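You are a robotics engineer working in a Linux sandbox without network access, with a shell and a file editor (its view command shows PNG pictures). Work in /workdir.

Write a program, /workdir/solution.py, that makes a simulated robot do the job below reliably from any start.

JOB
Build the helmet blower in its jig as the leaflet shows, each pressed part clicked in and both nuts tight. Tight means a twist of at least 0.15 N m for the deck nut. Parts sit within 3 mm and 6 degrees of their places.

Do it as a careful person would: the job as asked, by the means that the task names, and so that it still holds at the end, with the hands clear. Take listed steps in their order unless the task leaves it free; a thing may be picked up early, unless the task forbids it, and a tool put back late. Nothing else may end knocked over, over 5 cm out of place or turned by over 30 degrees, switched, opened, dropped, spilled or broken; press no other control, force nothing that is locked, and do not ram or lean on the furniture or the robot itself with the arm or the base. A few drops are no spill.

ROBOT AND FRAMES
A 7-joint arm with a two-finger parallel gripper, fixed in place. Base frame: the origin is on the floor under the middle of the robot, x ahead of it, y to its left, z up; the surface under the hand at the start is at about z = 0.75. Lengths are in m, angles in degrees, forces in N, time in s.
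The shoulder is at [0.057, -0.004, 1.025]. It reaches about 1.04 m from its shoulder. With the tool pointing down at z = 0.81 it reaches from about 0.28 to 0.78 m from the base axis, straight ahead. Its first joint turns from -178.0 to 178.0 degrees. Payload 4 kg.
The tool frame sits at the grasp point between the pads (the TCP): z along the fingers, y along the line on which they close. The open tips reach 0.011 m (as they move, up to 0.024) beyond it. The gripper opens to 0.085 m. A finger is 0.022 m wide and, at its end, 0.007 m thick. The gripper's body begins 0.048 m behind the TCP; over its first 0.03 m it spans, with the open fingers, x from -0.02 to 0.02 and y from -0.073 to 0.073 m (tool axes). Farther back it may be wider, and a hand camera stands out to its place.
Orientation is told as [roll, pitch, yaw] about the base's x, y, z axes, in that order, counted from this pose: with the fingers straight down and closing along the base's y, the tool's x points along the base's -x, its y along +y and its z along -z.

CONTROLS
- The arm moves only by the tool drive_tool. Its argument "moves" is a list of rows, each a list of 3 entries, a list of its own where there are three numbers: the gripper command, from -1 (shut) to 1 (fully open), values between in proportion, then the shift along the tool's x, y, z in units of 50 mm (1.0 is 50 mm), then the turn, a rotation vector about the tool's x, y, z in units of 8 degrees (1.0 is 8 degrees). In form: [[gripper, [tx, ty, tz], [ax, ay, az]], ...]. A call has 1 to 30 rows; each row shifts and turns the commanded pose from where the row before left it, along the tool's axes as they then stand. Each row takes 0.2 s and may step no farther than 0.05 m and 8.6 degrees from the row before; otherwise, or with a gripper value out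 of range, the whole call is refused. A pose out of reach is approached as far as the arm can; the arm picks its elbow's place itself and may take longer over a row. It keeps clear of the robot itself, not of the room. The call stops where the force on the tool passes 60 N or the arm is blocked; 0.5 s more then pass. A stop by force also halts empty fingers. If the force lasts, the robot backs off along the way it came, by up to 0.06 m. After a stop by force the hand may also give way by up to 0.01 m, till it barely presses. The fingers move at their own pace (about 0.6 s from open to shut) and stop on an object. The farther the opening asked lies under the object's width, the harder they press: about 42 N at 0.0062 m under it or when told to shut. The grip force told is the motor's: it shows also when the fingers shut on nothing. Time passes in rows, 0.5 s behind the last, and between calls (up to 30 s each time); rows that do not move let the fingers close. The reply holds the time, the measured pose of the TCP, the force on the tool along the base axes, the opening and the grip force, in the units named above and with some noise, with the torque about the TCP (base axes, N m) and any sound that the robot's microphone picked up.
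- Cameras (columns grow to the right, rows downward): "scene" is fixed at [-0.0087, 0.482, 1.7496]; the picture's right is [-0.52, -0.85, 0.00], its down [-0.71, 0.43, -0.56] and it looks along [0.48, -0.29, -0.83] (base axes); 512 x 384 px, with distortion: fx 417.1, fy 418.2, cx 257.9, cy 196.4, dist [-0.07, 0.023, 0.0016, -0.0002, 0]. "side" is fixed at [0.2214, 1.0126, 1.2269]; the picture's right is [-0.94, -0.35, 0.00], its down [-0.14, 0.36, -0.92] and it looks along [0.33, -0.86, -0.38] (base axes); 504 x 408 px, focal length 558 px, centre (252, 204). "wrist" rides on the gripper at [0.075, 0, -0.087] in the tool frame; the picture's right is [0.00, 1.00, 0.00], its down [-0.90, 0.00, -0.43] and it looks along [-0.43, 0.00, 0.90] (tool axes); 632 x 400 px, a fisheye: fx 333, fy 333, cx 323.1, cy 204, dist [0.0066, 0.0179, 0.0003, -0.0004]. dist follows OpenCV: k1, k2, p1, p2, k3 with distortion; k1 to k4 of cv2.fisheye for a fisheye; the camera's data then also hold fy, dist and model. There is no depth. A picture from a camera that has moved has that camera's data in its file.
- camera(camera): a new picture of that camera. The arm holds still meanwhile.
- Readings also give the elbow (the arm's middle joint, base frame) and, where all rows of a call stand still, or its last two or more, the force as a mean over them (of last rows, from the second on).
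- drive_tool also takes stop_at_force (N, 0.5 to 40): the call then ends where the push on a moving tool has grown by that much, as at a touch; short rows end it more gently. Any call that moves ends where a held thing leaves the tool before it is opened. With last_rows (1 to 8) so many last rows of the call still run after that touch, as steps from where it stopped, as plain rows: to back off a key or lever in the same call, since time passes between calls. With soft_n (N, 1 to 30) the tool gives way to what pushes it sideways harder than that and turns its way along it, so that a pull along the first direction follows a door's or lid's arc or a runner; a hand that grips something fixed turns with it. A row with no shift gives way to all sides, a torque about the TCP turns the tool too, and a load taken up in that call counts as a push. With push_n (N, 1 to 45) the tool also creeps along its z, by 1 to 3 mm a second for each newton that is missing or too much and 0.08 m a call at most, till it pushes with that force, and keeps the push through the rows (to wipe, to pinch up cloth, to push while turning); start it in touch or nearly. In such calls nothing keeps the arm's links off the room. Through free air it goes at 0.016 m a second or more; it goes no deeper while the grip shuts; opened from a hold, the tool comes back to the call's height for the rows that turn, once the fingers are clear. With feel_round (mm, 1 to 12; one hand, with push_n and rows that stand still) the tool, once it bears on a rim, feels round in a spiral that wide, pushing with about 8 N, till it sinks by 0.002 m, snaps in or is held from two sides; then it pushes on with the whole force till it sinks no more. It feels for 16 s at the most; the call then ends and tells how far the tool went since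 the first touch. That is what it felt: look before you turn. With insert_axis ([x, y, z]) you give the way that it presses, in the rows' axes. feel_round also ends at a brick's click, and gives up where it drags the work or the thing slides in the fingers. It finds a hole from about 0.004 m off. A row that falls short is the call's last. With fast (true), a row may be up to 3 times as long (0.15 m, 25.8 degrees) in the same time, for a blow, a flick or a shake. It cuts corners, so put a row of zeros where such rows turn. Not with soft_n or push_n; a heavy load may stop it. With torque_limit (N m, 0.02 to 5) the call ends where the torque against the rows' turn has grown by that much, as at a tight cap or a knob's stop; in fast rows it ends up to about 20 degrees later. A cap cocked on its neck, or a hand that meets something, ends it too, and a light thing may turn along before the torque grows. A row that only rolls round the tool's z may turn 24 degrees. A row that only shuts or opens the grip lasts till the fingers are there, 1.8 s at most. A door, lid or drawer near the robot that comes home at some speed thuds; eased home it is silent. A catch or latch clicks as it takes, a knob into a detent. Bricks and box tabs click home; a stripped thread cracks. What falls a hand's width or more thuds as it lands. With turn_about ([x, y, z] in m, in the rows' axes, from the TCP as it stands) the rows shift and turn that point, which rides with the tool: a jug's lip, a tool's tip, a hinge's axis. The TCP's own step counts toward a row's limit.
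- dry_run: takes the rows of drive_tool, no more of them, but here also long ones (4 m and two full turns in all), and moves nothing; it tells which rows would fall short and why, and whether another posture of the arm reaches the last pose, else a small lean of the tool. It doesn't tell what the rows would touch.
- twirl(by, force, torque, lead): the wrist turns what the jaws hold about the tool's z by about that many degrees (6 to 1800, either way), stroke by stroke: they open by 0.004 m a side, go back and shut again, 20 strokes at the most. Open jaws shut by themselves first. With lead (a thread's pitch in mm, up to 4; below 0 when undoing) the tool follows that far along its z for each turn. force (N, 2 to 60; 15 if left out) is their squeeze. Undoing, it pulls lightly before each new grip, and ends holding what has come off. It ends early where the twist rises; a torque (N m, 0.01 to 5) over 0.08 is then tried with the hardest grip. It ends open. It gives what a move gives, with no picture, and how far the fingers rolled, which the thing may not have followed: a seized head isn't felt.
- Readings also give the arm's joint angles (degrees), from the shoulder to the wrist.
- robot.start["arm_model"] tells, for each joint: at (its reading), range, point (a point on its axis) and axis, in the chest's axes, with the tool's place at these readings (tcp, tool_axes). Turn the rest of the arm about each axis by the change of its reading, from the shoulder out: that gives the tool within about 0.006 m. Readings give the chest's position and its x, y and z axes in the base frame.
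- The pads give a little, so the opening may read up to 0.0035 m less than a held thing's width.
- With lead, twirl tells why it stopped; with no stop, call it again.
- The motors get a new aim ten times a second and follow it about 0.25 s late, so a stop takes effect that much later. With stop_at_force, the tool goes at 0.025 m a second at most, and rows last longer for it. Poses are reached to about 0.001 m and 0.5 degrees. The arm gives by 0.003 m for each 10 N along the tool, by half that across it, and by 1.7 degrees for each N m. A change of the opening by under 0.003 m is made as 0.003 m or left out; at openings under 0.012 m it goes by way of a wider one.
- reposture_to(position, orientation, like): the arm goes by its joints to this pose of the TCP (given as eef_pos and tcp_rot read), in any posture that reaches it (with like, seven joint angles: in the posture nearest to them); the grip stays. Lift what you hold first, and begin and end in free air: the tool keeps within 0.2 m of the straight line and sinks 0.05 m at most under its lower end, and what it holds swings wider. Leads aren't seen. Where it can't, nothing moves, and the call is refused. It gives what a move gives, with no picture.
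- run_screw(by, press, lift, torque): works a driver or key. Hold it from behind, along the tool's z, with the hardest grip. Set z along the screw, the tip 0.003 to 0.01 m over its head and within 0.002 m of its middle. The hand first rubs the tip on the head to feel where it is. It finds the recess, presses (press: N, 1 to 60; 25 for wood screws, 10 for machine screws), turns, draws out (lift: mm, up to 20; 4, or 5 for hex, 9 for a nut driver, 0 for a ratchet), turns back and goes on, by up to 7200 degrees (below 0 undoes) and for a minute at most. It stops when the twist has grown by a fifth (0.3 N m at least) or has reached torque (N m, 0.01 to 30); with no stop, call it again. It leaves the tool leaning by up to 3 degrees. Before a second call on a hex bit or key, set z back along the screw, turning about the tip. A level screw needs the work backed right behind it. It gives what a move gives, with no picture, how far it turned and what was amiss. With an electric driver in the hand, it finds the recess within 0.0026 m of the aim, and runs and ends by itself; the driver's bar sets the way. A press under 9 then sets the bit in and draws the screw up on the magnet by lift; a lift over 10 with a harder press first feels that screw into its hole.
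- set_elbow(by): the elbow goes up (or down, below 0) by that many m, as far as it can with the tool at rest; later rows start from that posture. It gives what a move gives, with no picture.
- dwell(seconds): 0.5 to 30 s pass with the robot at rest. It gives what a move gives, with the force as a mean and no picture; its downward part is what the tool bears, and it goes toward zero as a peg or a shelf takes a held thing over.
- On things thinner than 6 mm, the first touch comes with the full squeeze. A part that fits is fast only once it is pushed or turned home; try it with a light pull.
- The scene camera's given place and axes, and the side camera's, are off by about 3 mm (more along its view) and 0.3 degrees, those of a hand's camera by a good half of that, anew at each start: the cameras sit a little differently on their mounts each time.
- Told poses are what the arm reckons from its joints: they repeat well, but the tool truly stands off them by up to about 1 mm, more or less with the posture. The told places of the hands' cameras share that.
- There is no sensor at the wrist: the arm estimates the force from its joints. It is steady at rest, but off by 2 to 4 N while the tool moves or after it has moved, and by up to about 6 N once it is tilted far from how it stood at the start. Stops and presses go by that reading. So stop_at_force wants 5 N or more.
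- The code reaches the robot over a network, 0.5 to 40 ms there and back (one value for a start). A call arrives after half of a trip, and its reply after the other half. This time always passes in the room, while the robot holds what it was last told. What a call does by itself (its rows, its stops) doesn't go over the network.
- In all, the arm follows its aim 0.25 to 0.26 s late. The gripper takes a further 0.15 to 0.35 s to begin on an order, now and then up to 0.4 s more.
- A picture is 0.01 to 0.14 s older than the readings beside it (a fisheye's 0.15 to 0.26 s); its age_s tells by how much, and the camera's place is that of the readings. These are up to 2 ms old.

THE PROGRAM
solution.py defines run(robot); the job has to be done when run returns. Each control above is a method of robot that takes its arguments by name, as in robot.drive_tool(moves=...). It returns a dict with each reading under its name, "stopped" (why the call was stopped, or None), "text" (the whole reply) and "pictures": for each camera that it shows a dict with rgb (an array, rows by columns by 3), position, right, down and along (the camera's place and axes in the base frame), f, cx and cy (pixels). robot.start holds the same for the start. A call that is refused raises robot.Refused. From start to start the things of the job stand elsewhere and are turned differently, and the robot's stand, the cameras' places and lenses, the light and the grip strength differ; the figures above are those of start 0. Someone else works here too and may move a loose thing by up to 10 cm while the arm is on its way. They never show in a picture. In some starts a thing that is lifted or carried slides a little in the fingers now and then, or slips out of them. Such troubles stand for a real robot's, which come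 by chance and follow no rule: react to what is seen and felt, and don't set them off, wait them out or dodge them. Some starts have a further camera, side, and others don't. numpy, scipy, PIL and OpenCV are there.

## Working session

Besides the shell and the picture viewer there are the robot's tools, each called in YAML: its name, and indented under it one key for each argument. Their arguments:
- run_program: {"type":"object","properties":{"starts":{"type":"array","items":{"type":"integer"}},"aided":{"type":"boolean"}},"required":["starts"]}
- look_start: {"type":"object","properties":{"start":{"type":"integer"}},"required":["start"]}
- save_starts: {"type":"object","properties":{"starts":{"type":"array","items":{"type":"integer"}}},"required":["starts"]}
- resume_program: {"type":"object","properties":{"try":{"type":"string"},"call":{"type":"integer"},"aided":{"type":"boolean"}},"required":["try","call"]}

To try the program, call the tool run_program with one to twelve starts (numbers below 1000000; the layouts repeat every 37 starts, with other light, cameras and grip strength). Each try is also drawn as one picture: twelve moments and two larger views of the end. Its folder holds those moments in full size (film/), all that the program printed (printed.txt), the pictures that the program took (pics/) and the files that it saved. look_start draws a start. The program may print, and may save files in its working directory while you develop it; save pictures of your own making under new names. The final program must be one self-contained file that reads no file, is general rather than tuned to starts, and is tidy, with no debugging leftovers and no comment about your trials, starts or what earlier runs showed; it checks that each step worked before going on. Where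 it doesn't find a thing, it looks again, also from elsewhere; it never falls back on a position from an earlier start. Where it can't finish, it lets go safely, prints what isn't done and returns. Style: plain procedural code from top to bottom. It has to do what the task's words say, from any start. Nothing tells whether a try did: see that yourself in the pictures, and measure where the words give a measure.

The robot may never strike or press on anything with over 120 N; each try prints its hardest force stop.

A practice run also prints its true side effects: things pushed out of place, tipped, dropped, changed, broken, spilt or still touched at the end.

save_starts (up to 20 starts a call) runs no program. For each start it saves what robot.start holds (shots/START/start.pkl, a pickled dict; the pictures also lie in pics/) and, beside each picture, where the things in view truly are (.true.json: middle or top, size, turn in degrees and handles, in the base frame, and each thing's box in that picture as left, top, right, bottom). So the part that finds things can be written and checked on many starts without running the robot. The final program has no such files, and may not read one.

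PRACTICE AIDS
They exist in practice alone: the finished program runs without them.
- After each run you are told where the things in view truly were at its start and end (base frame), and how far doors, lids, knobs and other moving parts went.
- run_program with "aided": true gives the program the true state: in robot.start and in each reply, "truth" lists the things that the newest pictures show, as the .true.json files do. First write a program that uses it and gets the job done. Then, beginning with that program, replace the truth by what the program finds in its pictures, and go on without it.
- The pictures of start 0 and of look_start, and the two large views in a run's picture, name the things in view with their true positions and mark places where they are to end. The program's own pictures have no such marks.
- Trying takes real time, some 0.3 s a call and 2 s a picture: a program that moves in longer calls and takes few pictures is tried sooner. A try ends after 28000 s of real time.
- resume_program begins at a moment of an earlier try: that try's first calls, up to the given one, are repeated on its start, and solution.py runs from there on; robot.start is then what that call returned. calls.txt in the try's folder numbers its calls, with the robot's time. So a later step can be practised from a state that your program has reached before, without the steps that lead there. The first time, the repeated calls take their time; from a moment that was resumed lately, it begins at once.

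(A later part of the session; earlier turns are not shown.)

```bash
cd /workdir && cat src/40_vision.py src/45_search.py
```

```text
# ---------------------------------------------------------------- pictures

def project(view, points):
    """Pixels of points given in the camera's frame."""
    x, y, z = points[..., 0], points[..., 1], points[..., 2]
    k = view["dist"]
    if view["model"] == "fisheye":
        r = np.hypot(x, y) + 1e-12
        t = np.arctan2(r, z)
        t2 = t * t
        s = t * (1 + t2 * (k[0] + t2 * (k[1] + t2 * (k[2] + t2 * k[3])))) / r
        a, b = x * s, y * s
    else:
        a, b = np.clip(x / np.maximum(z, 1e-3), -1.2, 1.2), np.clip(y / np.maximum(z, 1e-3), -1.2, 1.2)
        r2 = a * a + b * b
        s = 1 + r2 * (k[0] + r2 * (k[1] + r2 * k[4]))
        a, b = a * s + 2 * k[2] * a * b + k[3] * (r2 + 2 * a * a), b * s + k[2] * (r2 + 2 * b * b) + 2 * k[3] * a * b
    return np.stack([view["f"] * a + view["cx"], view["fy"] * b + view["cy"]], -1)


def make_view(picture):
    view = {"fy": picture["f"], "dist": np.zeros(5), "model": "radial", **picture}
    axes = Rotation.from_matrix(np.array([picture["right"], picture["down"], picture["along"]], float).T)
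    view["told"] = view["T"] = pose(picture["position"], axes.as_matrix())
    view["image"] = cv2.GaussianBlur(16 * np.sqrt(np.asarray(picture["rgb"], np.float32)), (0, 0), 0.6)
    view["grain"] = float(np.percentile(norm(np.diff(view["image"][::4], axis=1)), 40))
    view["hand"] = []
    return view


def look():
    """A picture from the wrist camera, with the camera's place corrected and the fingers' places noted."""
    view = make_view(S.robot.camera(camera="wrist")["pictures"]["wrist"])
    view["T"], view["tool"] = view["told"] @ S.mount, S.tool
    view["hand"] = [(S.tool @ T, prisms) for T, prisms in fingers(S.width)]
    return view


def sample(image, pixels):
    pixels = pixels.astype(np.float32)
    return cv2.remap(image, pixels[..., 0], pixels[..., 1], cv2.INTER_LINEAR, borderMode=cv2.BORDER_REPLICATE)


def in_sight(view, points, blockers):
    """Which points (base frame) lie in the picture with no finger or other thing in the way."""
    eye = view["T"][:3, 3]
    pixels = project(view, apply(inv(view["T"]), points))
    ok = np.all((pixels > 6) & (pixels < np.array(view["image"].shape[1::-1]) - 7), axis=1)
    nearer = points + 3 * MM * unit(eye - points)
    for T, prisms in view["hand"] + blockers:
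        i = np.nonzero(ok)[0]
        back = inv(T)
        ok[i] = ~hidden(prisms, apply(back, nearer[i]), apply(back, eye), 1.0 * MM)
    return ok


def blockers_near(point, skip=()):
    return [(T, model["solids"]) for T, model in things(skip)
            if norm(apply(T, model["middle"]) - point) < model["reach"] + 0.15]


def things(skip=()):
    """Pose and model of all that stands on the bench, as far as it is known."""
    known = [part for part in S.parts if part.T is not None and part is not S.held and part.name not in skip]
    return [(part.T, SHAPES[part.kind]) for part in known]


# ---------------------------------------------------------------- fitting models to edges

def edges_in_view(model, T, view, blockers):
    points, tangents = visible_edges(model, apply(inv(T), view["T"][:3, 3]))
    ok = in_sight(view, apply(T, points), blockers)
    return points[ok], tangents[ok]


def nearest_edges(view, pixels, normals, span):
    """How far along its normal each pixel lies from an edge in the picture, and how clear that edge is."""
    s = np.arange(-span - 3, span + 3.01, 0.5)
    line = pixels[:, None] + s[None, :, None] * normals[:, None]
    side = np.c_[-normals[:, 1], normals[:, 0]][:, None]
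    profile = sum(sample(view["image"], line + o * side) for o in (-1.5, 0, 1.5)) / 3
    slope = norm(profile[:, 2:] - profile[:, :-2])
    mid = slope[:, 5:-5]
    sharp = np.maximum(mid - np.minimum(slope[:, :-10], slope[:, 10:]) - view["grain"], 0)
    merit = ((mid >= slope[:, 4:-6]) & (mid > slope[:, 6:-4])) * sharp / (sharp + 3) * np.exp(-(s[6:-6] / span) ** 2)
    i, k = np.arange(len(pixels)), merit.argmax(1)
    a, b, c = slope[i, k + 4], slope[i, k + 5], slope[i, k + 6]
    offset = s[k + 6] + np.clip(0.25 * (a - c) / np.minimum(a - 2 * b + c, -1e-6), -0.5, 0.5)
    return offset, (merit[i, k] > 0) * sharp[i, k] / (sharp[i, k] + 1.5)


def edge_equations(view, points, tangents, span):
    """For edge points in the base frame: their misses in pixels, their weights, and the misses' gradients."""
    back = inv(view["T"])
    pixels = project(view, apply(back, points))
    slopes = np.stack([project(view, apply(back, points + 1e-5 * e)) - pixels for e in np.eye(3)], 1) / 1e-5
    along = unit(np.einsum("ni,nij->nj", tangents, slopes))
    normals = np.c_[-along[:, 1], along[:, 0]]
    return (*nearest_edges(view, pixels, normals, span), np.einsum("nij,nj->ni", slopes, normals))


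def robust_step(A, miss, weight, prior, offset, span):
    x = np.zeros(A.shape[1])
    for _ in range(4):
        w = weight / (1 + ((miss - A @ x) / (0.3 * span)) ** 2)
        x = np.linalg.solve((A.T * w) @ A + np.diag(prior ** -2.0), (A.T * w) @ miss - offset * prior ** -2.0)
    return x


def leeway(shifts_mm, turns_degrees):
    return np.r_[np.broadcast_to(shifts_mm, 3) * MM, np.radians(np.broadcast_to(turns_degrees, 3))]


def borne_out(support, slopes):
    """The share of edges that have support, in the level direction where it is least and in all, averaged."""
    facing = (unit(slopes[:, :2]) @ [np.cos(np.arange(8) * np.pi / 8), np.sin(np.arange(8) * np.pi / 8)]) ** 4
    return (support.mean() + (support @ facing / (facing.sum(0) + 0.5)).min()) / 2


def fit(model, guess, views, prior, blockers=(), spans=(6, 4, 3, 2, 1.5, 1.5), axes=np.eye(3)):
    """Draws a model from a guessed pose onto the edges in the views; prior is its leeway along and about the axes.
    Returns the pose and the share of the model's edges that the pictures bear out."""
    frame = pose(apply(guess, model["middle"]), axes)
    x, T, share = np.zeros(6), guess, 0.0
    for span in spans:
        rows = []
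        for view in views:
            points, tangents = edges_in_view(model, T, view, list(blockers))
            if len(points) > 8:
                points = apply(T, points)
                miss, weight, slope = edge_equations(view, points, tangents @ T[:3, :3].T, span)
                arm = points - apply(T, model["middle"])
                rows.append(np.c_[slope @ axes, np.cross(arm, slope) @ axes, miss, weight])
        if not rows:
            return guess, 0.0
        rows = np.vstack(rows)
        step = robust_step(rows[:, :6], rows[:, 6], rows[:, 7] * min(1.0, 150 / len(rows)), prior, x, span)
        share = borne_out(rows[:, 7] * np.exp(-(rows[:, 6] - rows[:, :6] @ step) ** 2), rows[:, :3] @ axes.T)
        x += step
        T = frame @ twist(x) @ inv(frame) @ guess
    return T, share


def calibrate_camera(views, guess):
    """Finds the jig and the wrist camera's seat on its mount together, from several views of the base."""
    model, prior = SHAPES["base"], np.r_[leeway((20, 20, 1), (0.1, 0.1, 5)), leeway(2, 0.2)]
    x, T = np.zeros(12), guess
    for span in (6, 5, 4, 3, 2, 1.5, 1.5):
        rows = []
        for view in views:
            view["T"] = view["told"] @ twist(x[6:])
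            points, tangents = edges_in_view(model, T, view, [])
            points = apply(T, points)
            miss, weight, slope = edge_equations(view, points, tangents @ T[:3, :3].T, span)
            own, eye = view["T"][:3, :3], view["T"][:3, 3]
            rows.append(np.c_[slope, np.cross(points - T[:3, 3], slope),
                              -slope @ own, -np.cross(points - eye, slope) @ own, miss, weight])
        rows = np.vstack(rows)
        x += robust_step(rows[:, :12], rows[:, 12], rows[:, 13] * 500 / len(rows), prior, x, span)
        T = pose(guess[:3, 3] + x[:3], twist(x[:6])[:3, :3] @ guess[:3, :3])
    S.mount = twist(x[6:])
    for view in views:
        view["T"] = view["told"] @ S.mount
    return T


# ---------------------------------------------------------------- finding the jig

def guess_jig(view):
    """Where a view shows the long pale mat on the dark bench with the dark base at its middle: (score, pose)."""
    cell = 0.006
    u, v = np.meshgrid(np.arange(-1.1, 1.1, cell), np.arange(0.2, 0.85, cell))
    grey = cv2.GaussianBlur(np.log(view["image"].mean(2) + 10), (0, 0), 0.7)

    def line(rise, length, du, dv):
        mean = cv2.blur(rise, (int(length[0] / cell) | 1, int(length[1] / cell) | 1))
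        return np.roll(mean, (-round(dv / cell), -round(du / cell)), (0, 1))

    best = (-np.inf, None)
    for yaw in np.arange(0, 360, 1.5):
        frame = shift(*S.shoulder[:2], BENCH_HEIGHT + 0.006) @ turn("z", yaw)
        pixels = project(view, apply(inv(view["T"]) @ frame, np.dstack([u, v, 0 * u])))
        seen = np.all((pixels > 0) & (pixels < grey.shape[::-1]), axis=2)
        flat = np.where(seen, sample(grey, pixels), np.nan)
        rise_v, rise_u = (np.nan_to_num(np.clip((np.roll(flat, -1, a) - np.roll(flat, 1, a)) / 0.15, -1, 1)) for a in (0, 1))
        score = (2 * line(rise_v, (0.86, 0), 0, -0.083) - line(rise_v, (0.86, 0), 0, 0.083)
                 + 0.5 * (line(rise_u, (0, 0.15), -0.441, 0) - line(rise_u, (0, 0.15), 0.441, 0))
                 + 0.5 * (line(rise_u, (0, 0.11), 0.09, 0) - line(rise_u, (0, 0.11), -0.09, 0))
                 - line(np.abs(rise_v), (0.8, 0.08), 0, -0.16))
        score[(np.hypot(u, v) > 0.75) | (v < 0.3)] = -np.inf
        i = np.unravel_index(score.argmax(), score.shape)
        if score[i] > best[0]:
            best = (score[i], frame @ shift(u[i], v[i]))
    return best


# ---------------------------------------------------------------- searching for a model near a guess

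def edge_maps(view):
    """How clearly an edge of each of eight directions runs through or right by each pixel."""
    if "maps" not in view:
        smooth = cv2.GaussianBlur(view["image"], (0, 0), 0.7)
        gx, gy = cv2.Sobel(smooth, -1, 1, 0) / 8, cv2.Sobel(smooth, -1, 0, 1) / 8
        a, b = (gx * gx - gy * gy).sum(2), 2 * (gx * gy).sum(2)
        power, direction = np.hypot(a, b), np.arctan2(b, a) / 2
        clear = power / (power + max(4.0, 8 * np.median(power)))
        maps = [cv2.dilate(clear * np.cos(direction - k * np.pi / 8) ** 10, np.ones((3, 3))) for k in range(8)]
        view["maps"] = (255 * np.array([cv2.GaussianBlur(m.astype(np.float32), (0, 0), 0.7) for m in maps])).astype(np.uint8)
    return view["maps"]


def slide(model, T, views, shifts, blockers=(), most=90):
    """How well the model's edges meet those of the views, for each level shift of the pose T."""
    total, count = np.zeros(len(shifts)), 0.0
    for view in views:
        points, tangents = visible_edges(model, apply(inv(T), view["T"][:3, 3]))
        every = max(1, len(points) // most)
        points, tangents = apply(T, points[::every]), tangents[::every] @ T[:3, :3].T
        ok = in_sight(view, points, list(blockers))
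        if not ok.any():
            continue
        back, points = inv(view["T"]), points[ok]
        pixels = project(view, apply(back, points))
        dx, dy, along = ((project(view, apply(back, points + 1e-4 * d)) - pixels) / 1e-4
                         for d in (np.eye(3)[0], np.eye(3)[1], tangents[ok]))
        bins = np.round(np.arctan2(along[:, 0], -along[:, 1]) / (np.pi / 8)).astype(int) % 8
        maps = edge_maps(view)
        u, v = (np.clip(pixels[:, k, None] + dx[:, k, None] * shifts[:, 0] + dy[:, k, None] * shifts[:, 1] + 0.5,
                        0, maps.shape[2 - k] - 1).astype(int) for k in (0, 1))
        total += maps[bins[:, None], v, u].sum(0) / 255 / len(ok)
        count += ok.mean()
    return total / (count + 0.15)


def square_of_shifts(radius, cell):
    side = np.arange(-np.ceil(radius / cell), np.ceil(radius / cell) + 1) * cell
    return np.array(list(itertools.product(side, side)))


def best_match(model, guesses, views, radius, cell, blockers=()):
    """Slides each guessed pose about and returns the outcomes as (score, pose), best first."""
    shifts = square_of_shifts(radius, cell)
    found = []
    for T in guesses:
        scores = slide(model, T, views, shifts, blockers)
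        found.append((scores.max(), shift(*shifts[scores.argmax()]) @ T))
    return sorted(found, key=lambda item: -item[0])
```

```bash
cd /workdir && cat src/47_detect.py src/50_travel.py src/60_survey.py
```

```text
# ---------------------------------------------------------------- finding the parts

CELL = 1.5 * MM
LEVELS = np.r_[-6:33:3, 33:94:6] * MM
FIELD = np.dstack(np.meshgrid(np.arange(-0.66, 0.66, CELL), np.arange(-0.39, 0.27, CELL))).astype(np.float32)


def ground(points):
    """The bench's height under points in the jig's frame."""
    return np.where(section_distance(MAT, points[..., 0], points[..., 1]) < 0, 0.0, MAT[2])


def settled(model, T):
    """The pose lowered onto the bench, and tipped over the mat's edge if it would not stay on it."""
    T = inv(S.jig) @ T
    middle = apply(T, model["weight"])
    over = np.abs(middle[:2]) - MAT[4:6]
    outward = np.sign(middle) * np.eye(3)[over.argmax()]
    options = []
    for tip in np.arange(0, 38, 2) if 0 < over.max() < model["reach"] else [0]:
        tipped = twist(np.r_[middle, np.radians(tip) * np.cross(UP, outward)]) @ shift(*-middle) @ T
        skin = apply(tipped, model["skin"])
        options.append(raised(tipped, (ground(skin) - skin[:, 2]).max()))
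    return S.jig @ min(options, key=lambda option: apply(option, model["weight"])[2])


def level(kind, T):
    """The pose turned about the part's middle by the least that makes it stand or lie level."""
    up = T[2, :3]
    if abs(up[2]) > 0.7 or KINDS[kind].spin >= 90:
        down_to = np.sign(up) * np.eye(3)[np.abs(up).argmax()]
    else:
        down_to = unit(up * [1, 1, 0])
    middle = shift(*SHAPES[kind]["middle"])
    return T @ middle @ twist(np.r_[0, 0, 0, unit(np.cross(down_to, up)) * np.radians(angle_between(up, down_to))]) @ inv(middle)


def hue_map(view, hue):
    """Where the view shows that hue, or no strong colour for None."""
    if "hsv" not in view:
        view["hsv"] = cv2.cvtColor(cv2.GaussianBlur(np.ascontiguousarray(view["rgb"]), (0, 0), 0.8), cv2.COLOR_RGB2HSV)
    h, s, v = cv2.split(view["hsv"])
    strong = (s > 85) & (v > 30)
    if hue is None:
        return (~strong).astype(np.float32)
    return strong * cv2.LUT(h, (np.abs(wrap(2.0 * np.arange(256) - hue)) < 14).astype(np.float32))


def finger_mask(view):
    free = np.zeros(view["image"].shape[:2], np.float32)
    free[4:-4, 4:-4] = 1
    for T, prisms in view["hand"]:
        for x, y, z0, z1, hx, hy, _, _ in prisms:
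            corners = list(itertools.product((x - hx, x + hx), (y - hy, y + hy), (z0, z1)))
            pixels = project(view, apply(inv(view["T"]) @ T, corners))
            cv2.fillConvexPoly(free, cv2.convexHull(pixels.astype(np.int32)), 0)
    return cv2.erode(free, np.ones((15, 15)))


def level_layer(views, height, measure):
    """The mean over the views of what measure makes of each, laid onto the plane that high over the mat."""
    coarse = FIELD[3::8, 3::8] + 0.5 * CELL
    points = apply(S.jig, np.dstack([coarse, np.full(coarse.shape[:2], height)]))
    total, weights = 0.0, np.zeros(FIELD.shape[:2] + (1,), np.float32)
    for view in views:
        steep = unit(view["T"][:3, 3] - points)[..., 2]
        rows, columns = np.nonzero(steep > 0.68)
        if not len(rows):
            continue
        if "free" not in view:
            view["free"] = finger_mask(view)
        part = np.s_[rows.min():rows.max() + 1, columns.min():columns.max() + 1]
        pixels = cv2.resize(project(view, apply(inv(view["T"]), points[part])).astype(np.float32), None, fx=8, fy=8)
        weight = sample(view["free"], pixels) * cv2.resize(np.clip(5 * (steep[part] - 0.68), 0, 1), None, fx=8, fy=8)
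        values = measure(view, pixels) * weight[..., None].astype(np.float32)
        if np.isscalar(total):
            total = np.zeros(FIELD.shape[:2] + values.shape[2:], np.float32)
        part = np.s_[8 * rows.min():8 * rows.max() + 8, 8 * columns.min():8 * columns.max() + 8]
        total[part] += values
        weights[part] += weight[..., None]
    return total / (weights + 0.2)


def edge_directions(view, pixels):
    """The edges as vectors at twice the angle of their normals, of length 1 where they are clear."""
    flat = cv2.GaussianBlur(sample(view["image"], pixels), (0, 0), 0.6)
    gx, gy = (cv2.Sobel(flat, -1, *order, scale=0.125) for order in ((1, 0), (0, 1)))
    add = np.ones((1, 3), np.float32)
    a, b = cv2.transform(gx * gx - gy * gy, add), cv2.transform(2 * gx * gy, add)
    scale = 1 / (cv2.magnitude(a, b) + 2 + 2 * view["grain"] ** 2)
    return cv2.merge([a * scale, b * scale])


def resting_poses(kind, rests):
    """The kind's poses on a level floor, at all its different yaws, with its middle over the origin."""
    model, spin = SHAPES[kind], KINDS[kind].spin
    for rest in rests:
        skin = apply(rest, model["skin"] - model["middle"])
        period = spin if abs(rest[2, 2]) > 0.5 else 180 if KINDS[kind].flips else 360
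        count = int(np.ceil(np.radians(period) * norm(skin[:, :2]).max() / max(3 * MM, model["reach"] / 22)))
        for yaw in np.arange(max(count, 1)) * period / max(count, 1):
            yield yaw, shift(0, 0, -skin[:, 2].min()) @ turn("z", yaw) @ rest @ shift(*-model["middle"])


def likely_poses(kind, rests, edges, allowed, number):
    """The places among the allowed cells where level edges lie as this kind's would, best first."""
    model, cells = SHAPES[kind], np.flatnonzero(allowed)
    best, which, poses = np.zeros(len(cells), np.float32), np.zeros(len(cells), int), list(resting_poses(kind, rests))
    spots = FIELD.reshape(-1, 2)[cells]
    sunk = np.digitize(section_distance(MAT, *spots.T), [1 * MM, 10 * MM])
    for k, (yaw, T) in enumerate(poses):
        points, tangents = visible_edges(model, apply(inv(T), (0, 0, 0.3)))
        points, tangents = apply(T, points), tangents @ T[:3, :3].T
        level = np.flatnonzero(np.abs(tangents[:, 2]) < 0.5)
        along = np.abs(tangents[level] @ turn("z", yaw)[:3, 0]) > 0.7
        sums, alive = np.zeros((2, len(cells)), np.float32), np.arange(len(cells))
        for n in range(24):
            for k_sum, group in enumerate((level[along], level[~along])):
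                i = group[int(n * 0.618 % 1 * len(group))]
                x, y = np.round(points[i, :2] / CELL).astype(int)
                layers = np.abs(LEVELS[:, None] - points[i, 2] + [0, 3 * MM, 6 * MM]).argmin(0) * allowed.size
                found = edges.take(cells[alive] + layers[sunk[alive]] + y * FIELD.shape[1] + x, mode="clip").view(np.int8)
                double = 2 * np.radians(heading(tangents[i]))
                sums[k_sum] -= found[::2] * np.float32(np.cos(double) / 127) + found[1::2] * np.float32(np.sin(double) / 127)
            score = (sums.min(0) + sums.mean(0)) / (2 * n + 2)
            if n in (3, 9):
                alive, sums = alive[score > 0.08], sums[:, score > 0.08]
        better = score > best[alive]
        best[alive[better]], which[alive[better]] = score[better], k
    out = []
    while len(out) < number and len(cells) and best.max() > 0.12:
        i = best.argmax()
        out.append((best[i], S.jig @ shift(*spots[i]) @ poses[which[i]][1]))
        best[norm(spots - spots[i]) < 0.012] = 0
    return out


def views_of(point, views, blockers, most=4):
    """The nearest views that show the point."""
    seen = [view for view in views if in_sight(view, point[None], blockers)[0]]
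    return sorted(seen, key=lambda view: norm(view["T"][:3, 3] - point))[:most]


def colour_share(kind, T, views, blockers):
    model, seen = SHAPES[kind], []
    points = apply(T, model["skin"] + 1.5 * MM * unit(model["middle"] - model["skin"]))
    for view in views:
        pixels = project(view, apply(inv(view["T"]), points))[None]
        seen += list(sample(hue_map(view, KINDS[kind].hue), pixels)[0][in_sight(view, points, blockers)])
    return np.mean(seen) if seen else 0.0


def look_alikes(kind, T):
    """The pose and those that are easily taken for it."""
    body = shift(0, 0, SHAPES[kind]["solids"][0][2:4].mean())
    others = {"deck": [turn("z", 180)], "timer": [turn("z", 90)]}.get(kind, [])
    if kind in ("timer", "motor") and abs(T[2, 2]) < 0.5:
        others += [INVERTED] + [INVERTED @ other for other in others]
    return [T] + [T @ body @ other @ inv(body) for other in others]


def examine(kind, guess, views, skip=()):
    """Fits a kind near a guessed resting pose: (how well it is borne out, pose)."""
    model, middle = SHAPES[kind], apply(guess, SHAPES[kind]["middle"])
    blockers = blockers_near(middle, skip)
    views = views_of(apply(settled(model, guess), model["middle"]) + 0.3 * model["reach"] * UP, views, blockers)
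    outward = np.sign(apply(inv(S.jig), middle)[:2])
    starts = []
    for T in look_alikes(kind, guess):
        for nudge in (0, -3 * MM, 3 * MM):
            move_by = S.jig[:3, :2] @ (nudge * outward)
            start = shift(*-move_by) @ settled(model, shift(*move_by) @ T)
            if all(norm(untwist(inv(start) @ other) * [100, 100, 100, 2, 2, 2]) > 0.2 for other in starts):
                starts.append(start)
    best = (0.0, guess)
    for start in starts:
        start = best_match(model, [start], views, 3 * MM, 0.75 * MM, blockers)[0][1]
        T, share = fit(model, start, views, leeway((4, 4, 1.5), (4, 4, 8)), blockers, (4, 3, 2, 1.5))
        best = max(best, (share, T), key=lambda item: item[0])
    return best[0] * min(1.0, colour_share(kind, best[1], views, blockers) / 0.5), best[1]


def free_cells(reach):
    """Where on the bench the middle of a thing could be that reaches at least that far to all sides."""
    coarse = FIELD[1::4, 1::4]
    free = (np.abs(coarse[..., 0]) < 0.58) & (coarse[..., 1] > -0.31) & (coarse[..., 1] < 0.18)
    for T, model in things() + [(S.jig @ T, model) for T, model in BENCH[2:]]:
        near = free & (norm(coarse - apply(inv(S.jig) @ T, model["middle"])[:2]) < model["reach"] + reach)
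        points = apply(S.jig, np.c_[coarse[near], np.full(near.sum(), 0.003)])
        filled = [np.r_[prism[:7], 0] for prism in model["room"]]
        free[near] = ~hidden(filled, apply(inv(T), points), apply(inv(T), S.jig[:3, 3] + 100 * UP), reach)
    return cv2.resize(free.astype(np.uint8), None, fx=4, fy=4, interpolation=cv2.INTER_NEAREST) > 0


def find_parts(views, enough=0.4):
    """Looks in the views for every part whose place is not known."""
    edges = np.array([(127 * cv2.GaussianBlur(level_layer(views, z, edge_directions), (0, 0), 0.7)).astype(np.int8)
                      for z in LEVELS])
    strength = norm(edges[5] / 127).astype(np.float32)

    @functools.lru_cache(maxsize=1)
    def colour(hue):
        return level_layer(views, 0.012, lambda view, pixels: sample(hue_map(view, hue), pixels)[..., None])

    for kind, traits in KINDS.items():
        for rests in traits.rests:
            wanted = [part for part in S.parts if part.kind == kind and part.T is None]
            if not wanted:
                break
            model = SHAPES[kind]
            width = int(2 * min(model["reach"], 0.03) / CELL) | 1
            busy = cv2.blur(strength, (width, width))
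            allowed = free_cells(0.003) & (cv2.blur(colour(traits.hue), (width, width)) > (0.4 if traits.hue is None else 0.06))
            allowed[::2, ::2] = allowed[1::2, 1::2] = False
            guesses = likely_poses(kind, rests, edges.view(np.int16), allowed & (busy > 0.05), len(wanted) + 9)
            found = []
            for _, T in guesses:
                if sum(share > 0.52 for share, _ in found) < len(wanted):
                    found.append(examine(kind, T, views))
            debug(kind, guesses, found)  #D
            for share, T in sorted(found, key=lambda item: -item[0]):
                tried = any(kind == other and norm(T[:3, 3] - spot) < 0.008 for other, spot in S.mistaken)
                if wanted and share > enough and not tried and gap(apply(T, model["skin"]), things()) > -0.003:
                    wanted.pop(0).T = T


# ---------------------------------------------------------------- keeping clear of things

def surroundings(skip=(), bench=True):
    bodies = things(skip)
    return bodies + [(S.jig @ T, model) for T, model in BENCH] if bench and S.jig is not None else bodies


def gap(points, bodies, most=0.03):
    """The least distance of the points from the bodies, counted up to most."""
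    for T, model in bodies:
        near = points[norm(points - apply(T, model["middle"])) < model["reach"] + most]
        local = apply(inv(T), near)
        for prism in model["room"]:
            close = ((local[:, 2] < prism[3] + most) & (np.abs(local[:, 0] - prism[0]) < prism[4] + most)
                     & (np.abs(local[:, 1] - prism[1]) < prism[5] + most))
            if close.any():
                most = min(most, distance([prism], local[close]).min())
        if most < 0:
            break
    return most


def carried_points():
    """Points on the hand and on what it holds, in the tool frame."""
    points = hand_points(round(S.width / MM / 2) * 2)[::3]
    if S.held is not None:
        points = np.vstack([points, apply(S.hold, SHAPES[S.held.kind]["skin"])])
    return points


def within_reach(T):
    """The pose drawn toward the robot as far as the arm's length requires."""
    to_wrist = T[:3, 3] - S.hand_length * T[:3, 2] - S.shoulder
    excess = norm(to_wrist[:2]) - np.sqrt((S.upper_arm + S.forearm - 0.014) ** 2 - to_wrist[2] ** 2)
    return shift(*(-max(excess, 0) * unit(to_wrist[:2]))) @ T


def way_to(goal):
    """Waypoints to the goal: straight up, across at the lowest height that clears everything, and straight down."""
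    points, bodies = carried_points(), surroundings()
    start = S.aim
    across = norm(goal[:2, 3] - start[:2, 3])
    room = min(0.025, 0.004 + 0.3 * (across + 0.1 * norm(untwist(inv(start) @ goal)[3:])))
    lowest = min(start[2, 3], goal[2, 3])
    if S.held is None and across > 0.1:
        lowest = max(lowest, BENCH_HEIGHT + 0.135)
    for height in np.arange(min(lowest, 1.19), 1.2, 0.015):
        a, b = (within_reach(raised(T, height - T[2, 3])) if height > T[2, 3] else T for T in (start, goal))
        if all(gap(apply(T, points), bodies, room) >= room for T in [a] + between(a, b, 0.02, 12.0)):
            break
    return [T for T, end in ((a, start), (b, goal)) if T is not end] + [goal]


def travel(goal, settle=2):
    for _ in range(2):
        if move(*way_to(goal), settle=settle):
            return
        if "out of reach" not in S.reply["text"]:
            break
        unwind(goal[:3, 3])
    raise Trouble("the arm did not get where it was sent")


def camera_pose(target, far, R):
    """The pose with the tool turned as R from which the camera looks straight at the target from that far."""
    R = R[:3, :3]
    return pose(target - R @ (CAMERA_AT + far * unit(np.array([-0.43, 0.0, 0.9]))), R)


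def unwind(p):
    """Brings the arm into its plain posture, elbow up and wrist in mid range, high over the bench's front."""
    move(within_reach(raised(S.aim, max(0.0, 1.1 - S.aim[2, 3]))))
    side = azimuth(p)
    for far, height in ((0.42, 1.1), (0.36, 1.15), (0.48, 1.2)):
        goal = np.r_[S.shoulder[:2] + far * unit(p[:2] - S.shoulder[:2]), height]
        try:
            take_reading(S.robot.reposture_to(position=goal.tolist(), orientation=[0.0, 0.0, float(wrap(side + 180))],
                                              like=[float(side), 15, 0, 80, 0, 85, 0]))
            S.aim = S.tool
            return
        except S.robot.Refused:
            continue


# ---------------------------------------------------------------- the first look round

def new_part(name, kind, T=None, fixed=False):
    part = types.SimpleNamespace(name=name, kind=kind, T=T, fixed=fixed, parked=False, last_seen=None)
    S.parts.append(part)
    return part


def named(name):
    return next(part for part in S.parts if part.name == name)


WHOLE_BENCH = [(x, 0.0) for x in np.linspace(-0.42, 0.42, 7)] + [(x, -0.13) for x in np.linspace(0.42, -0.42, 5)]
WHOLE_BENCH_AGAIN = [(x, -0.2) for x in np.linspace(-0.45, 0.45, 6)] + [(x, 0.05) for x in np.linspace(0.49, -0.49, 8)]


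def survey(spots, yaws=(-90, -120, -60)):
    """Pictures from above of spots given in the jig's frame."""
    views = []
    for x, y in spots:
        target = apply(S.jig, (x, y, 0))
        options = [camera_pose(target, far, S.jig @ turn("x", lean) @ turn("z", yaw) @ DOWN)
                   for far in (0.28, 0.34) for yaw in yaws for lean in (22, 10, 35, 0, 48)]
        for goal in options:
            if strain(goal) < 1 and gap(apply(goal, hand_points(84)), surroundings()) >= 0.03:
                travel(goal)
                views.append(look())
                break
    return views


def find_base(views):
    """The jig's pose from views of it, starting from the rough one; None if the base is not seen there."""
    model, base = SHAPES["base"], S.jig[:3, 3]
    views = sorted(views, key=lambda view: norm(view["T"][:3, 3] - base))[:2]
    guesses = [S.jig @ turn("z", a) for a in np.arange(-6, 6.1, 1.5)]
    T = best_match(model, guesses, views, 0.045, 0.0015)[0][1]
    T, share = fit(model, T, views, leeway((10, 10, 3), (0.1, 0.1, 3)), spans=(3, 3, 2, 2, 1.5))
    return shift(0, 0, base[2] - T[2, 3]) @ T if share > 0.3 else None


def calibrate():
    """Looks at the base from all round, which fixes both the jig's place and the camera's seat."""
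    target, views = apply(S.jig, (0, 0, 0.012)), []
    for wrist, lean in ((-125, 0), (-60, 0), (0, 24), (0, -12), (60, 0), (125, 0)):
        outward = np.cross(-UP, np.r_[unit(target[:2] - S.shoulder[:2]), 0])
        goal = camera_pose(target, 0.225, tool_at(target, wrist, np.radians(lean) * outward))
        if np.isfinite(strain(goal)):
            travel(goal, settle=3)
            views.append(look())
    S.jig = calibrate_camera(views, S.jig)
    return views


def search_for(part):
    """Looks for a part whose place is not known: round where it was last seen, then over the whole bench."""
    rounds = [(WHOLE_BENCH, (-90, -120, -60)), (WHOLE_BENCH_AGAIN, (-60, -120, -90))]
    if part.last_seen is not None:
        x, y, _ = apply(inv(S.jig), part.last_seen)
        near = [(x + dx, min(y + dy, 0.08)) for dx, dy in ((-0.08, 0.04), (0.08, 0.04), (0.08, -0.08), (-0.08, -0.08))]
        rounds.insert(0, (near, (-90, -120, -60)))
    for spots, yaws in rounds:
        find_parts(survey(spots, yaws))
        if part.T is not None:
            return
    raise Stuck("the " + part.name + " can not be found")
```

```bash
cd /workdir && cat src/65_plan.py src/70_handle.py
```

```text
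# ---------------------------------------------------------------- choosing grasps

# Where each kind is gripped (mm): its width between the pads, the yaw of the closing line from its y axis
# (None: round), half the face's breadth, and the heights between which the face lies.
GRIPS = {
    "motor": [(29.6, None, 0, 1, 27.5)],
    "fan": [(18, None, 0, 11, 20.3)],
    "filter": [(70, 0, 6, 0, 48), (12, 90, 35, 0, 48)],
    "timer": [(20, 0, 11, 0, 40), (22, 90, 10, 0, 40)],
    "cutout": [(14, 0, 12, 0, 28), (24, 90, 7, 0, 28)],
    "deck": [(50, None, 0, 44, 59)],
    "nut": [(22, None, 0, 0, 12)],
    "wheel": [(23, None, 0, 0, 10.2)],
    "heater": [(41.5, None, 0, 0, 30)],
    "duct": [(57, None, 0, 0, 90)],
    "guard": [(56.6, None, 0, 7.7, 18.8)],
    "prop": [(17.6, None, 0, 75.5, 80.4)],
}
GRIPS_WHEN_LYING = {"timer": [(5.8, None, 0, 42, 68)], "prop": [(13, None, 0, 20, 62)]}


def is_round(kind):
    return KINDS[kind].spin < 90


def grasps(kind, T, tilts):
    """The ways to grip a kind that rests at T, tilted so many degrees from its axis: (cost, width, tool in its frame)."""
    first_yaw = heading(np.cross(T[2, :3], UP)) - 90 if abs(T[2, 2]) < 0.998 else 0.0
    for width, yaw, breadth, z0, z1 in GRIPS[kind] + (GRIPS_WHEN_LYING.get(kind, []) if abs(T[2, 2]) < 0.7 else []):
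        across, up = np.meshgrid(np.linspace(-breadth, breadth, 15 if breadth else 1), np.linspace(z0, z1, 25))
        face = np.c_[across.ravel(), 0 * up.ravel(), up.ravel()] * MM
        tip = fingertip(width * MM)
        for tilt in tilts:
            yaws = [a for a in (first_yaw + np.arange(0, 360, 15) if yaw is None else (yaw, yaw + 180))
                    if abs((T @ turn("z", a))[2, 1]) < 0.55 and (T @ turn("z", a) @ turn("y", tilt))[2, 2] > 0.33]
            if tilt == 0:
                places = [(z1, bite) for bite in (5, 6.5, 8, 9.5, 11, 13, 16, 20, 25, 30) if bite < z1 - z0 + 10]
            else:
                places = itertools.product(np.linspace(z0, z1, 3 + min(int((z1 - z0) / 5), 7))[1:], (0, 2.5, 5, 8, 12))
            for height, bite in places if yaws else []:
                G = shift(0, 0, height * MM) @ turn("y", tilt) @ DOWN @ shift(0, 0, bite * MM - tip)
                on_pad = apply(inv(G), face)
                on_pad = on_pad[(np.abs(on_pad[:, 0]) < 10 * MM) & (on_pad[:, 2] < tip - 0.5 * MM) & (on_pad[:, 2] > tip - 0.036)]
                lever = norm(on_pad.std(0)) if len(on_pad) > 3 else 0.0
                if lever > 1.1 * MM:
                    for a in yaws:
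                        slope = abs((T @ turn("z", a))[2, 1])
                        yield 4 * MM / lever + 3 * slope + abs(tilt) / 90 + 2 * (width < 10), width * MM, turn("z", a) @ G


def room_for_hand(tool, width, bodies, own):
    """(cost, margin): how tight it is to come down onto a grasp with the fingers a margin wider on each side."""
    best = (np.inf, None)
    points = apply(tool, hand_points(round(width / MM)))
    shut = gap(points, bodies, 0.006)
    if shut < 0.8 * MM or gap(points, [own], 0.001) < -1.2 * MM:
        return best
    for margin in (5 * MM, 3 * MM, 2 * MM):
        points = apply(tool, hand_points(round(min(width + 2 * margin, WIDEST) / MM)))
        low = points[points[:, 2] < points[:, 2].min() + 0.06]
        points = np.vstack([points] + [low[::2] + rise * UP for rise in (0.008, 0.02, 0.04)])
        room = min(shut, gap(points, bodies, 0.006), gap(points, [own], 0.006) + 0.5 * MM)
        if room > 0.8 * MM:
            best = min(best, (3 * MM / room + 2 * MM / margin - 0.9, margin), key=lambda item: item[0])
        if room >= min(shut, margin):
            break
    return best


def tool_cost(tool):
    lean, wrist = lean_and_wrist(tool)
    return 2 * strain(tool) + 0.5 * norm(lean) ** 2


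def plan_transfer(part, targets, tilts):
    """The best grasp to take the part from where it rests to one of the (cost, pose) targets, or None."""
    model, bodies, known = SHAPES[part.kind], surroundings([part.name]), {}

    def room(tool, width, T):
        key = (np.round(tool[:3] * 500).astype(int).tobytes(), width)
        if key not in known:
            known[key] = room_for_hand(tool, width, bodies, (T, model))
        return known[key]

    def ends(G):
        """The target poses for this grasp with the arm's cost there, cheapest first."""
        spun = inv(turn("z", heading(G[:2, 1]))) if is_round(part.kind) else np.eye(4)
        key = np.round((spun @ G)[:3, :3], 2).tobytes()
        if key not in known:
            known[key] = sorted(((cost + tool_cost(P @ spun @ G), k) for k, (cost, P) in enumerate(targets)))[:12]
        return [(cost, targets[k][1] @ spun) for cost, k in known[key] if np.isfinite(cost)]

    options = []
    middle = shift(*model["middle"])
    for T in [part.T] + ([part.T @ middle @ INVERTED @ inv(middle)] if KINDS[part.kind].flips else []):
        for cost, width, G in grasps(part.kind, T, tilts):
            cost += tool_cost(T @ G)
            if np.isfinite(cost) and ends(G):
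                options.append((cost + ends(G)[0][0], cost, T, width, G))
    best = types.SimpleNamespace(cost=9.0)
    for least, cost, T, width, G in sorted(options, key=lambda option: option[0]):
        if least > best.cost - 0.1:
            break
        tight, margin = room(T @ G, width, T)
        for end_cost, P in ends(G):
            if cost + tight + end_cost > best.cost - 0.1:
                break
            end_tight, end_margin = room(P @ G, width, P)
            if cost + tight + end_cost + end_tight < best.cost and np.isfinite(strain(P @ G)):
                best = types.SimpleNamespace(cost=cost + tight + end_cost + end_tight, T=T, G=G, P=P, width=width,
                                             margin=margin, end_margin=end_margin)
    return best if best.cost < 9.0 else None


def seat_of(part):
    return named(part.host).T @ part.seat


def seats(part):
    step = 15 if is_round(part.kind) else KINDS[part.kind].spin
    return [(0.0, seat_of(part) @ turn("z", yaw)) for yaw in np.arange(0, 360, step)]


def parking_places(part, rest):
    """Free spots on the bench's front strip, with the part turned as rest and at all yaws."""
    model, others, out = SHAPES[part.kind], things([part.name]), []
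    here = S.tool[:3, 3] if part is S.held else part.T[:3, 3]
    for x, y in itertools.product(np.arange(-0.48, 0.49, 0.06), (-0.17, -0.23)):
        spot = apply(S.jig, (x, y - max(0.0, model["reach"] - 0.085), 0))
        far = norm(spot[:2] - S.shoulder[:2])
        if 0.36 < far < 0.66 and gap(spot[None], others, 0.2) > model["reach"] + 0.05:
            out.append((2 * norm(spot - here) + 3 * abs(far - 0.52), spot))
    poses = []
    for cost, spot in sorted(out, key=lambda item: item[0])[:8]:
        T = settled(model, pose(spot, rest[:3, :3]) @ shift(*-model["middle"]))
        poses += [(cost, shift(*spot) @ turn("z", yaw) @ shift(*-spot) @ T) for yaw in range(0, 360, 20)]
    return poses


def tilt_of(part):
    tilt = angle_between(part.T[:3, 2], UP)
    return min(tilt, 180 - tilt) if KINDS[part.kind].flips else tilt


def handy_to_stand_up(part):
    """Parking places for a part on its side, where it lies in line with the robot."""
    poses = []
    for rest in (FLAT, FLAT @ turn("z", 180)) if is_round(part.kind) else (level(part.kind, part.T),):
        for cost, P in parking_places(part, rest):
            off = angle_between(P[:2, 2], S.shoulder[:2] - P[:2, 3])
            if (min(off, 180 - off) if KINDS[part.kind].flips else off) < 25:
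                poses.append((cost, P))
    return poses


def both_ways(*tilts):
    return sorted({sign * tilt for tilt in tilts for sign in (1, -1)}, key=abs)


def next_move(part, to_seat=True):
    """A plan that takes the part to its seat or else to a spot from which that is easier; None if there is none."""
    tilt, ways = tilt_of(part), []
    if tilt < 4 and to_seat:
        ways += [(True, seats(part), [0]), (True, seats(part), both_ways(11, 22))]
    if tilt < 45:
        ways += [(False, parking_places(part, UPRIGHT), both_ways(0, 11, 22, 33))]
    elif tilt < 135:
        ways += [(False, parking_places(part, UPRIGHT), both_ways(48, 55, 62, 69)),
                 (False, handy_to_stand_up(part), both_ways(90, 75, 105, 60, 120))]
    plans = []
    for home, targets, tilts in ways:
        plan = plan_transfer(part, targets, tilts)
        if plan:
            plan.home = home
            if plan.cost < 4.8 or part.parked:
                return plan
            plans.append((plan.cost + len(plans), plan))
    return min(plans, key=lambda item: item[0])[1] if plans else None


# ---------------------------------------------------------------- looking closely

def close_views(target, reach, skip, number=2):
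    """Pictures of a spot from near by, from sides as different as the arm allows."""
    outward = np.cross(-UP, np.r_[unit(target[:2] - S.shoulder[:2]), 0])
    bodies, blockers = surroundings(), blockers_near(target, skip)
    around = target + reach * np.array([(0.7, 0, 0), (-0.7, 0, 0), (0, 0.7, 0), (0, -0.7, 0), (0, 0, 0)])
    points, options = hand_points(round(S.opening / MM))[::2], []
    for wrist, lean in itertools.product(range(-120, 121, 30), (0, 14, 28, 42)):
        for far in max(0.16, 0.12 + 0.9 * reach) + np.arange(0, 0.17, 0.02):
            goal = camera_pose(target, far, tool_at(target, wrist, np.radians(lean) * outward))
            if np.isfinite(strain(goal)) and gap(apply(goal, points), bodies, 0.018) >= 0.018:
                eye, hid = apply(goal, CAMERA_AT), np.zeros(len(around), bool)
                for T, prisms in blockers:
                    hid |= hidden(prisms, apply(inv(T), around), apply(inv(T), eye))
                options.append((strain(goal) + 10 * far + 3 * hid.mean() + lean / 100, goal, unit(eye - target)))
                break
    views, taken = [], []
    while options and len(views) < number:
        costs = [cost + 0.2 * abs(lean_and_wrist(goal)[1] - lean_and_wrist(S.aim)[1]) / 90
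                 + sum(max(0, 48 - angle_between(way, other)) for other in taken) / 12 for cost, goal, way in options]
        _, goal, way = options.pop(int(np.argmin(costs)))
        travel(goal)
        views.append(look())
        taken.append(way)
    return views


def shaft_hole_contrast(T, views):
    """How much darker than its surroundings the timer shaft's hole would be, if the deck stood at T."""
    ring = np.array([(np.cos(a), np.sin(a), 0) for a in np.arange(8) * np.pi / 4])
    points = apply(T, (np.r_[TIMER_AT, 44] + np.vstack([1.2 * ring, 6 * ring])) * MM)
    total = 0.0
    for view in views:
        if in_sight(view, points, [(T, SHAPES["deck"]["solids"])]).all():
            grey = sample(view["image"], project(view, apply(inv(view["T"]), points))[None])[0].mean(1)
            total += grey[8:].mean() - grey[:8].mean()
    return total


def inspect(part):
    """Measures where a loose part rests, and forgets its place if it is not there."""
    model = SHAPES[part.kind]
    set_opening(0.06)
    views = close_views(apply(part.T, model["middle"]), model["reach"], [part.name])
    blockers = blockers_near(part.T[:3, 3], [part.name])
    guess = best_match(model, [part.T], views, 8 * MM, 0.75 * MM, blockers)[0][1]
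    found = [fit(model, T, views, leeway(3, 5), blockers) for T in look_alikes(part.kind, guess)]
    T, share = max(found, key=lambda item: shaft_hole_contrast(item[0], views) if part.kind == "deck" else item[1])
    log("inspect", part.name, [round(f[1], 2) for f in found], brief(T), "moved", small(inv(part.T) @ T), against_truth(part, T))  #D
    if part.kind == "deck": log("holes", [shaft_hole_contrast(f[0], views) for f in found])  #D
    flat = settled(model, level(part.kind, T))
    if angle_between(flat[2, :3], T[2, :3]) < 5 and abs(apply(flat, model["middle"])[2] - apply(T, model["middle"])[2]) < 2 * MM:
        flat, flat_share = fit(model, flat, views, leeway((2, 2, 0.1), (0.01, 0.01, 3)), blockers, (3, 2, 1.5, 1.5))
        log("flat", round(flat_share, 2), small(inv(T) @ flat), against_truth(part, flat))  #D
        if flat_share > 0.8 * share:
            T, share = flat, max(share, flat_share)
    if share > 0.3 and colour_share(part.kind, T, views, blockers) > 0.3:
        part.T = T
    else:
        lose(part, part.T[:3, 3])


def lose(part, spot):
    part.T, part.last_seen, part.parked = None, spot, False


def locate(part):
    """Makes sure of a loose part's place, searching for it where need be."""
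    for _ in range(4):
        searched = part.T is None
        if searched:
            search_for(part)
        inspect(part)
        if part.T is not None:
            return
        if searched:
            S.mistaken.append((part.kind, part.last_seen))
    raise Stuck("the " + part.name + " can not be found")


# ---------------------------------------------------------------- taking and putting down

def height_to_clear(part, tool):
    """How far the open hand has to rise from that pose for its tips to be over the part."""
    tips = apply(tool, hand_points(round(S.opening / MM)))[:, 2].min()
    return max(apply(part.T, SHAPES[part.kind]["skin"])[:, 2].max() - tips, 0.005) + 0.01


def pick_up(part, plan):
    model, part.T = SHAPES[part.kind], plan.T
    S.opening = min(plan.width + 2 * plan.margin, WIDEST)
    hover = height_to_clear(part, part.T @ plan.G)
    travel(within_reach(raised(part.T @ plan.G, hover)), settle=3)
    T, share = fit(model, part.T, [look()], leeway((2, 2, 0.05), (0.01, 0.01, 2)), blockers_near(part.T[:3, 3], [part.name]))
    log("hover", round(share, 2), small(inv(part.T) @ T))  #D
    if share < 0.22 or norm(apply(T, model["middle"]) - apply(part.T, model["middle"])) > 3 * MM:
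        raise Trouble("the " + part.name + " is no longer where it was")
    part.T = shift(*apply(T, model["middle"]) - apply(part.T, model["middle"])) @ part.T if is_round(part.kind) else T
    grasp = part.T @ plan.G
    move(raised(grasp, hover - 0.005))
    if not move(grasp, step=0.005, settle=1, stop_at_force=8):
        raise Trouble("the fingers met something on the way down to the " + part.name)
    set_opening(plan.width - 0.009)
    log("grip", round(S.width / MM, 2), "of", plan.width / MM, S.reply["grip_force"], small(inv(grasp) @ S.tool))  #D
    if not -0.0045 < S.width - plan.width < 0.0015:
        set_opening(plan.width + 2 * plan.margin)
        raise Trouble("the fingers did not close on the " + part.name + " as they should")
    off = apply(inv(S.tool), grasp[:3, 3])
    S.held, S.hold, S.plan, S.grip_width = part, shift(off[0], 0, off[2]) @ inv(plan.G), plan, S.width
    S.hold, S.hold_share = fit_hold(look(), S.hold, (1.0, 0.05, 0.05), 0.05)
    log("gripped", round(S.hold_share, 2), small(S.hold @ plan.G), against_truth(part, S.tool @ S.hold))  #D
    if not move(within_reach(raised(S.aim, 0.02)), step=0.008):
        raise Trouble("the " + part.name + " did not come up")


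def fit_hold(view, hold, shifts, pivot):
    """Fits the held part in a picture, with that leeway along the tool's axes and about the closing line."""
    tool = view["tool"]
    T, share = fit(SHAPES[S.held.kind], tool @ hold, [view], leeway(shifts, (0.05, pivot, 0.3)),
                   blockers_near(tool[:3, 3]), (4, 3, 2, 1.5, 1.5), tool[:3, :3])
    return inv(tool) @ T, share


def still_held():
    return S.width > S.grip_width - 0.004


def follow_slide(view):
    """Sees whether the part has slid in the fingers, and if so, how."""
    if not still_held():
        raise Trouble("the " + S.held.name + " slipped out of the fingers")
    model, tool = SHAPES[S.held.kind], view["tool"]
    hold, share = fit_hold(view, S.hold, (1.5, 0.05, 0.05), 0.05)
    moved = norm(apply(hold, model["middle"]) - apply(S.hold, model["middle"]))
    log("hold", round(share, 2), small(hold @ inv(S.hold)), against_truth(S.held, tool @ S.hold))  #D
    if moved < 0.8 * MM and share > 0.7 * S.hold_share:
        return
    guesses = [raised(tool, -drop) @ turn("y", pivot) @ S.hold
               for drop in np.arange(0, 0.0121, 0.0015) for pivot in both_ways(0, 3, 6, 10, 15, 20)]
    shifts = square_of_shifts(1 * MM, 1 * MM)
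    scores = [slide(model, T, [view], shifts).max() - 0.002 * angle_between(T[:3, 2], (tool @ S.hold)[:3, 2]) for T in guesses]
    slid, slid_share = fit_hold(view, inv(tool) @ guesses[int(np.argmax(scores))], (0.5, 0.05, 1.5), 1.0)
    log("SLID?", round(slid_share, 2), small(slid @ inv(S.hold)), against_truth(S.held, tool @ slid))  #D
    if slid_share > max(0.3, share + 0.08) or (moved > 0.8 * MM and slid_share > max(0.3, share - 0.03)):
        S.hold, S.hold_share = slid, slid_share


def tool_for(target):
    """The tool pose that puts the held part at the target; a round part may keep the turn that was planned."""
    if is_round(S.held.kind):
        now = (S.plan.P @ S.plan.G @ S.hold)[:3, :3]
        target = pose(target[:3, 3], Rotation.from_rotvec(np.cross(now[:, 2], target[:3, 2])).as_matrix() @ now)
    return target @ inv(S.hold)


def let_go():
    part = S.held
    part.T, S.held = S.tool @ S.hold, None
    set_opening(S.plan.width + 2 * S.plan.end_margin)
    move(within_reach(raised(S.aim, height_to_clear(part, S.tool))), step=0.012, settle=2)


def put_down():
    part = S.held
    travel(raised(tool_for(S.plan.P), 0.015), settle=3)
    follow_slide(look())
    goal = tool_for(S.plan.P)
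    move(raised(goal, 0.007))
    move(raised(goal, -1 * MM), step=0.002, settle=1, stop_at_force=7)
    log("put", small(inv(goal) @ S.tool), S.reply["ft_force"], S.reply["stopped"])  #D
    let_go()
    part.parked = True


def free_the_hand():
    """After a trouble: sets down what the hand still holds, notes what it has lost, and rises."""
    drive([S.aim] * 3)
    part = S.held
    if part is not None and not still_held():
        lose(part, S.tool[:3, 3])
        S.held = None
    move(within_reach(raised(S.aim, 0.03)), step=0.01)
    if S.held is not None:
        plan, bodies = S.plan, surroundings()
        places = [(cost + tool_cost(P @ plan.G), P) for cost, P in parking_places(part, plan.P)]
        roomy = (P for cost, P in sorted(places, key=lambda item: item[0]) if np.isfinite(cost)
                 and np.isfinite(room_for_hand(P @ plan.G, plan.width, bodies, (P, SHAPES[part.kind]))[0]))
        plan.P = next(roomy, plan.T)
        put_down()
```

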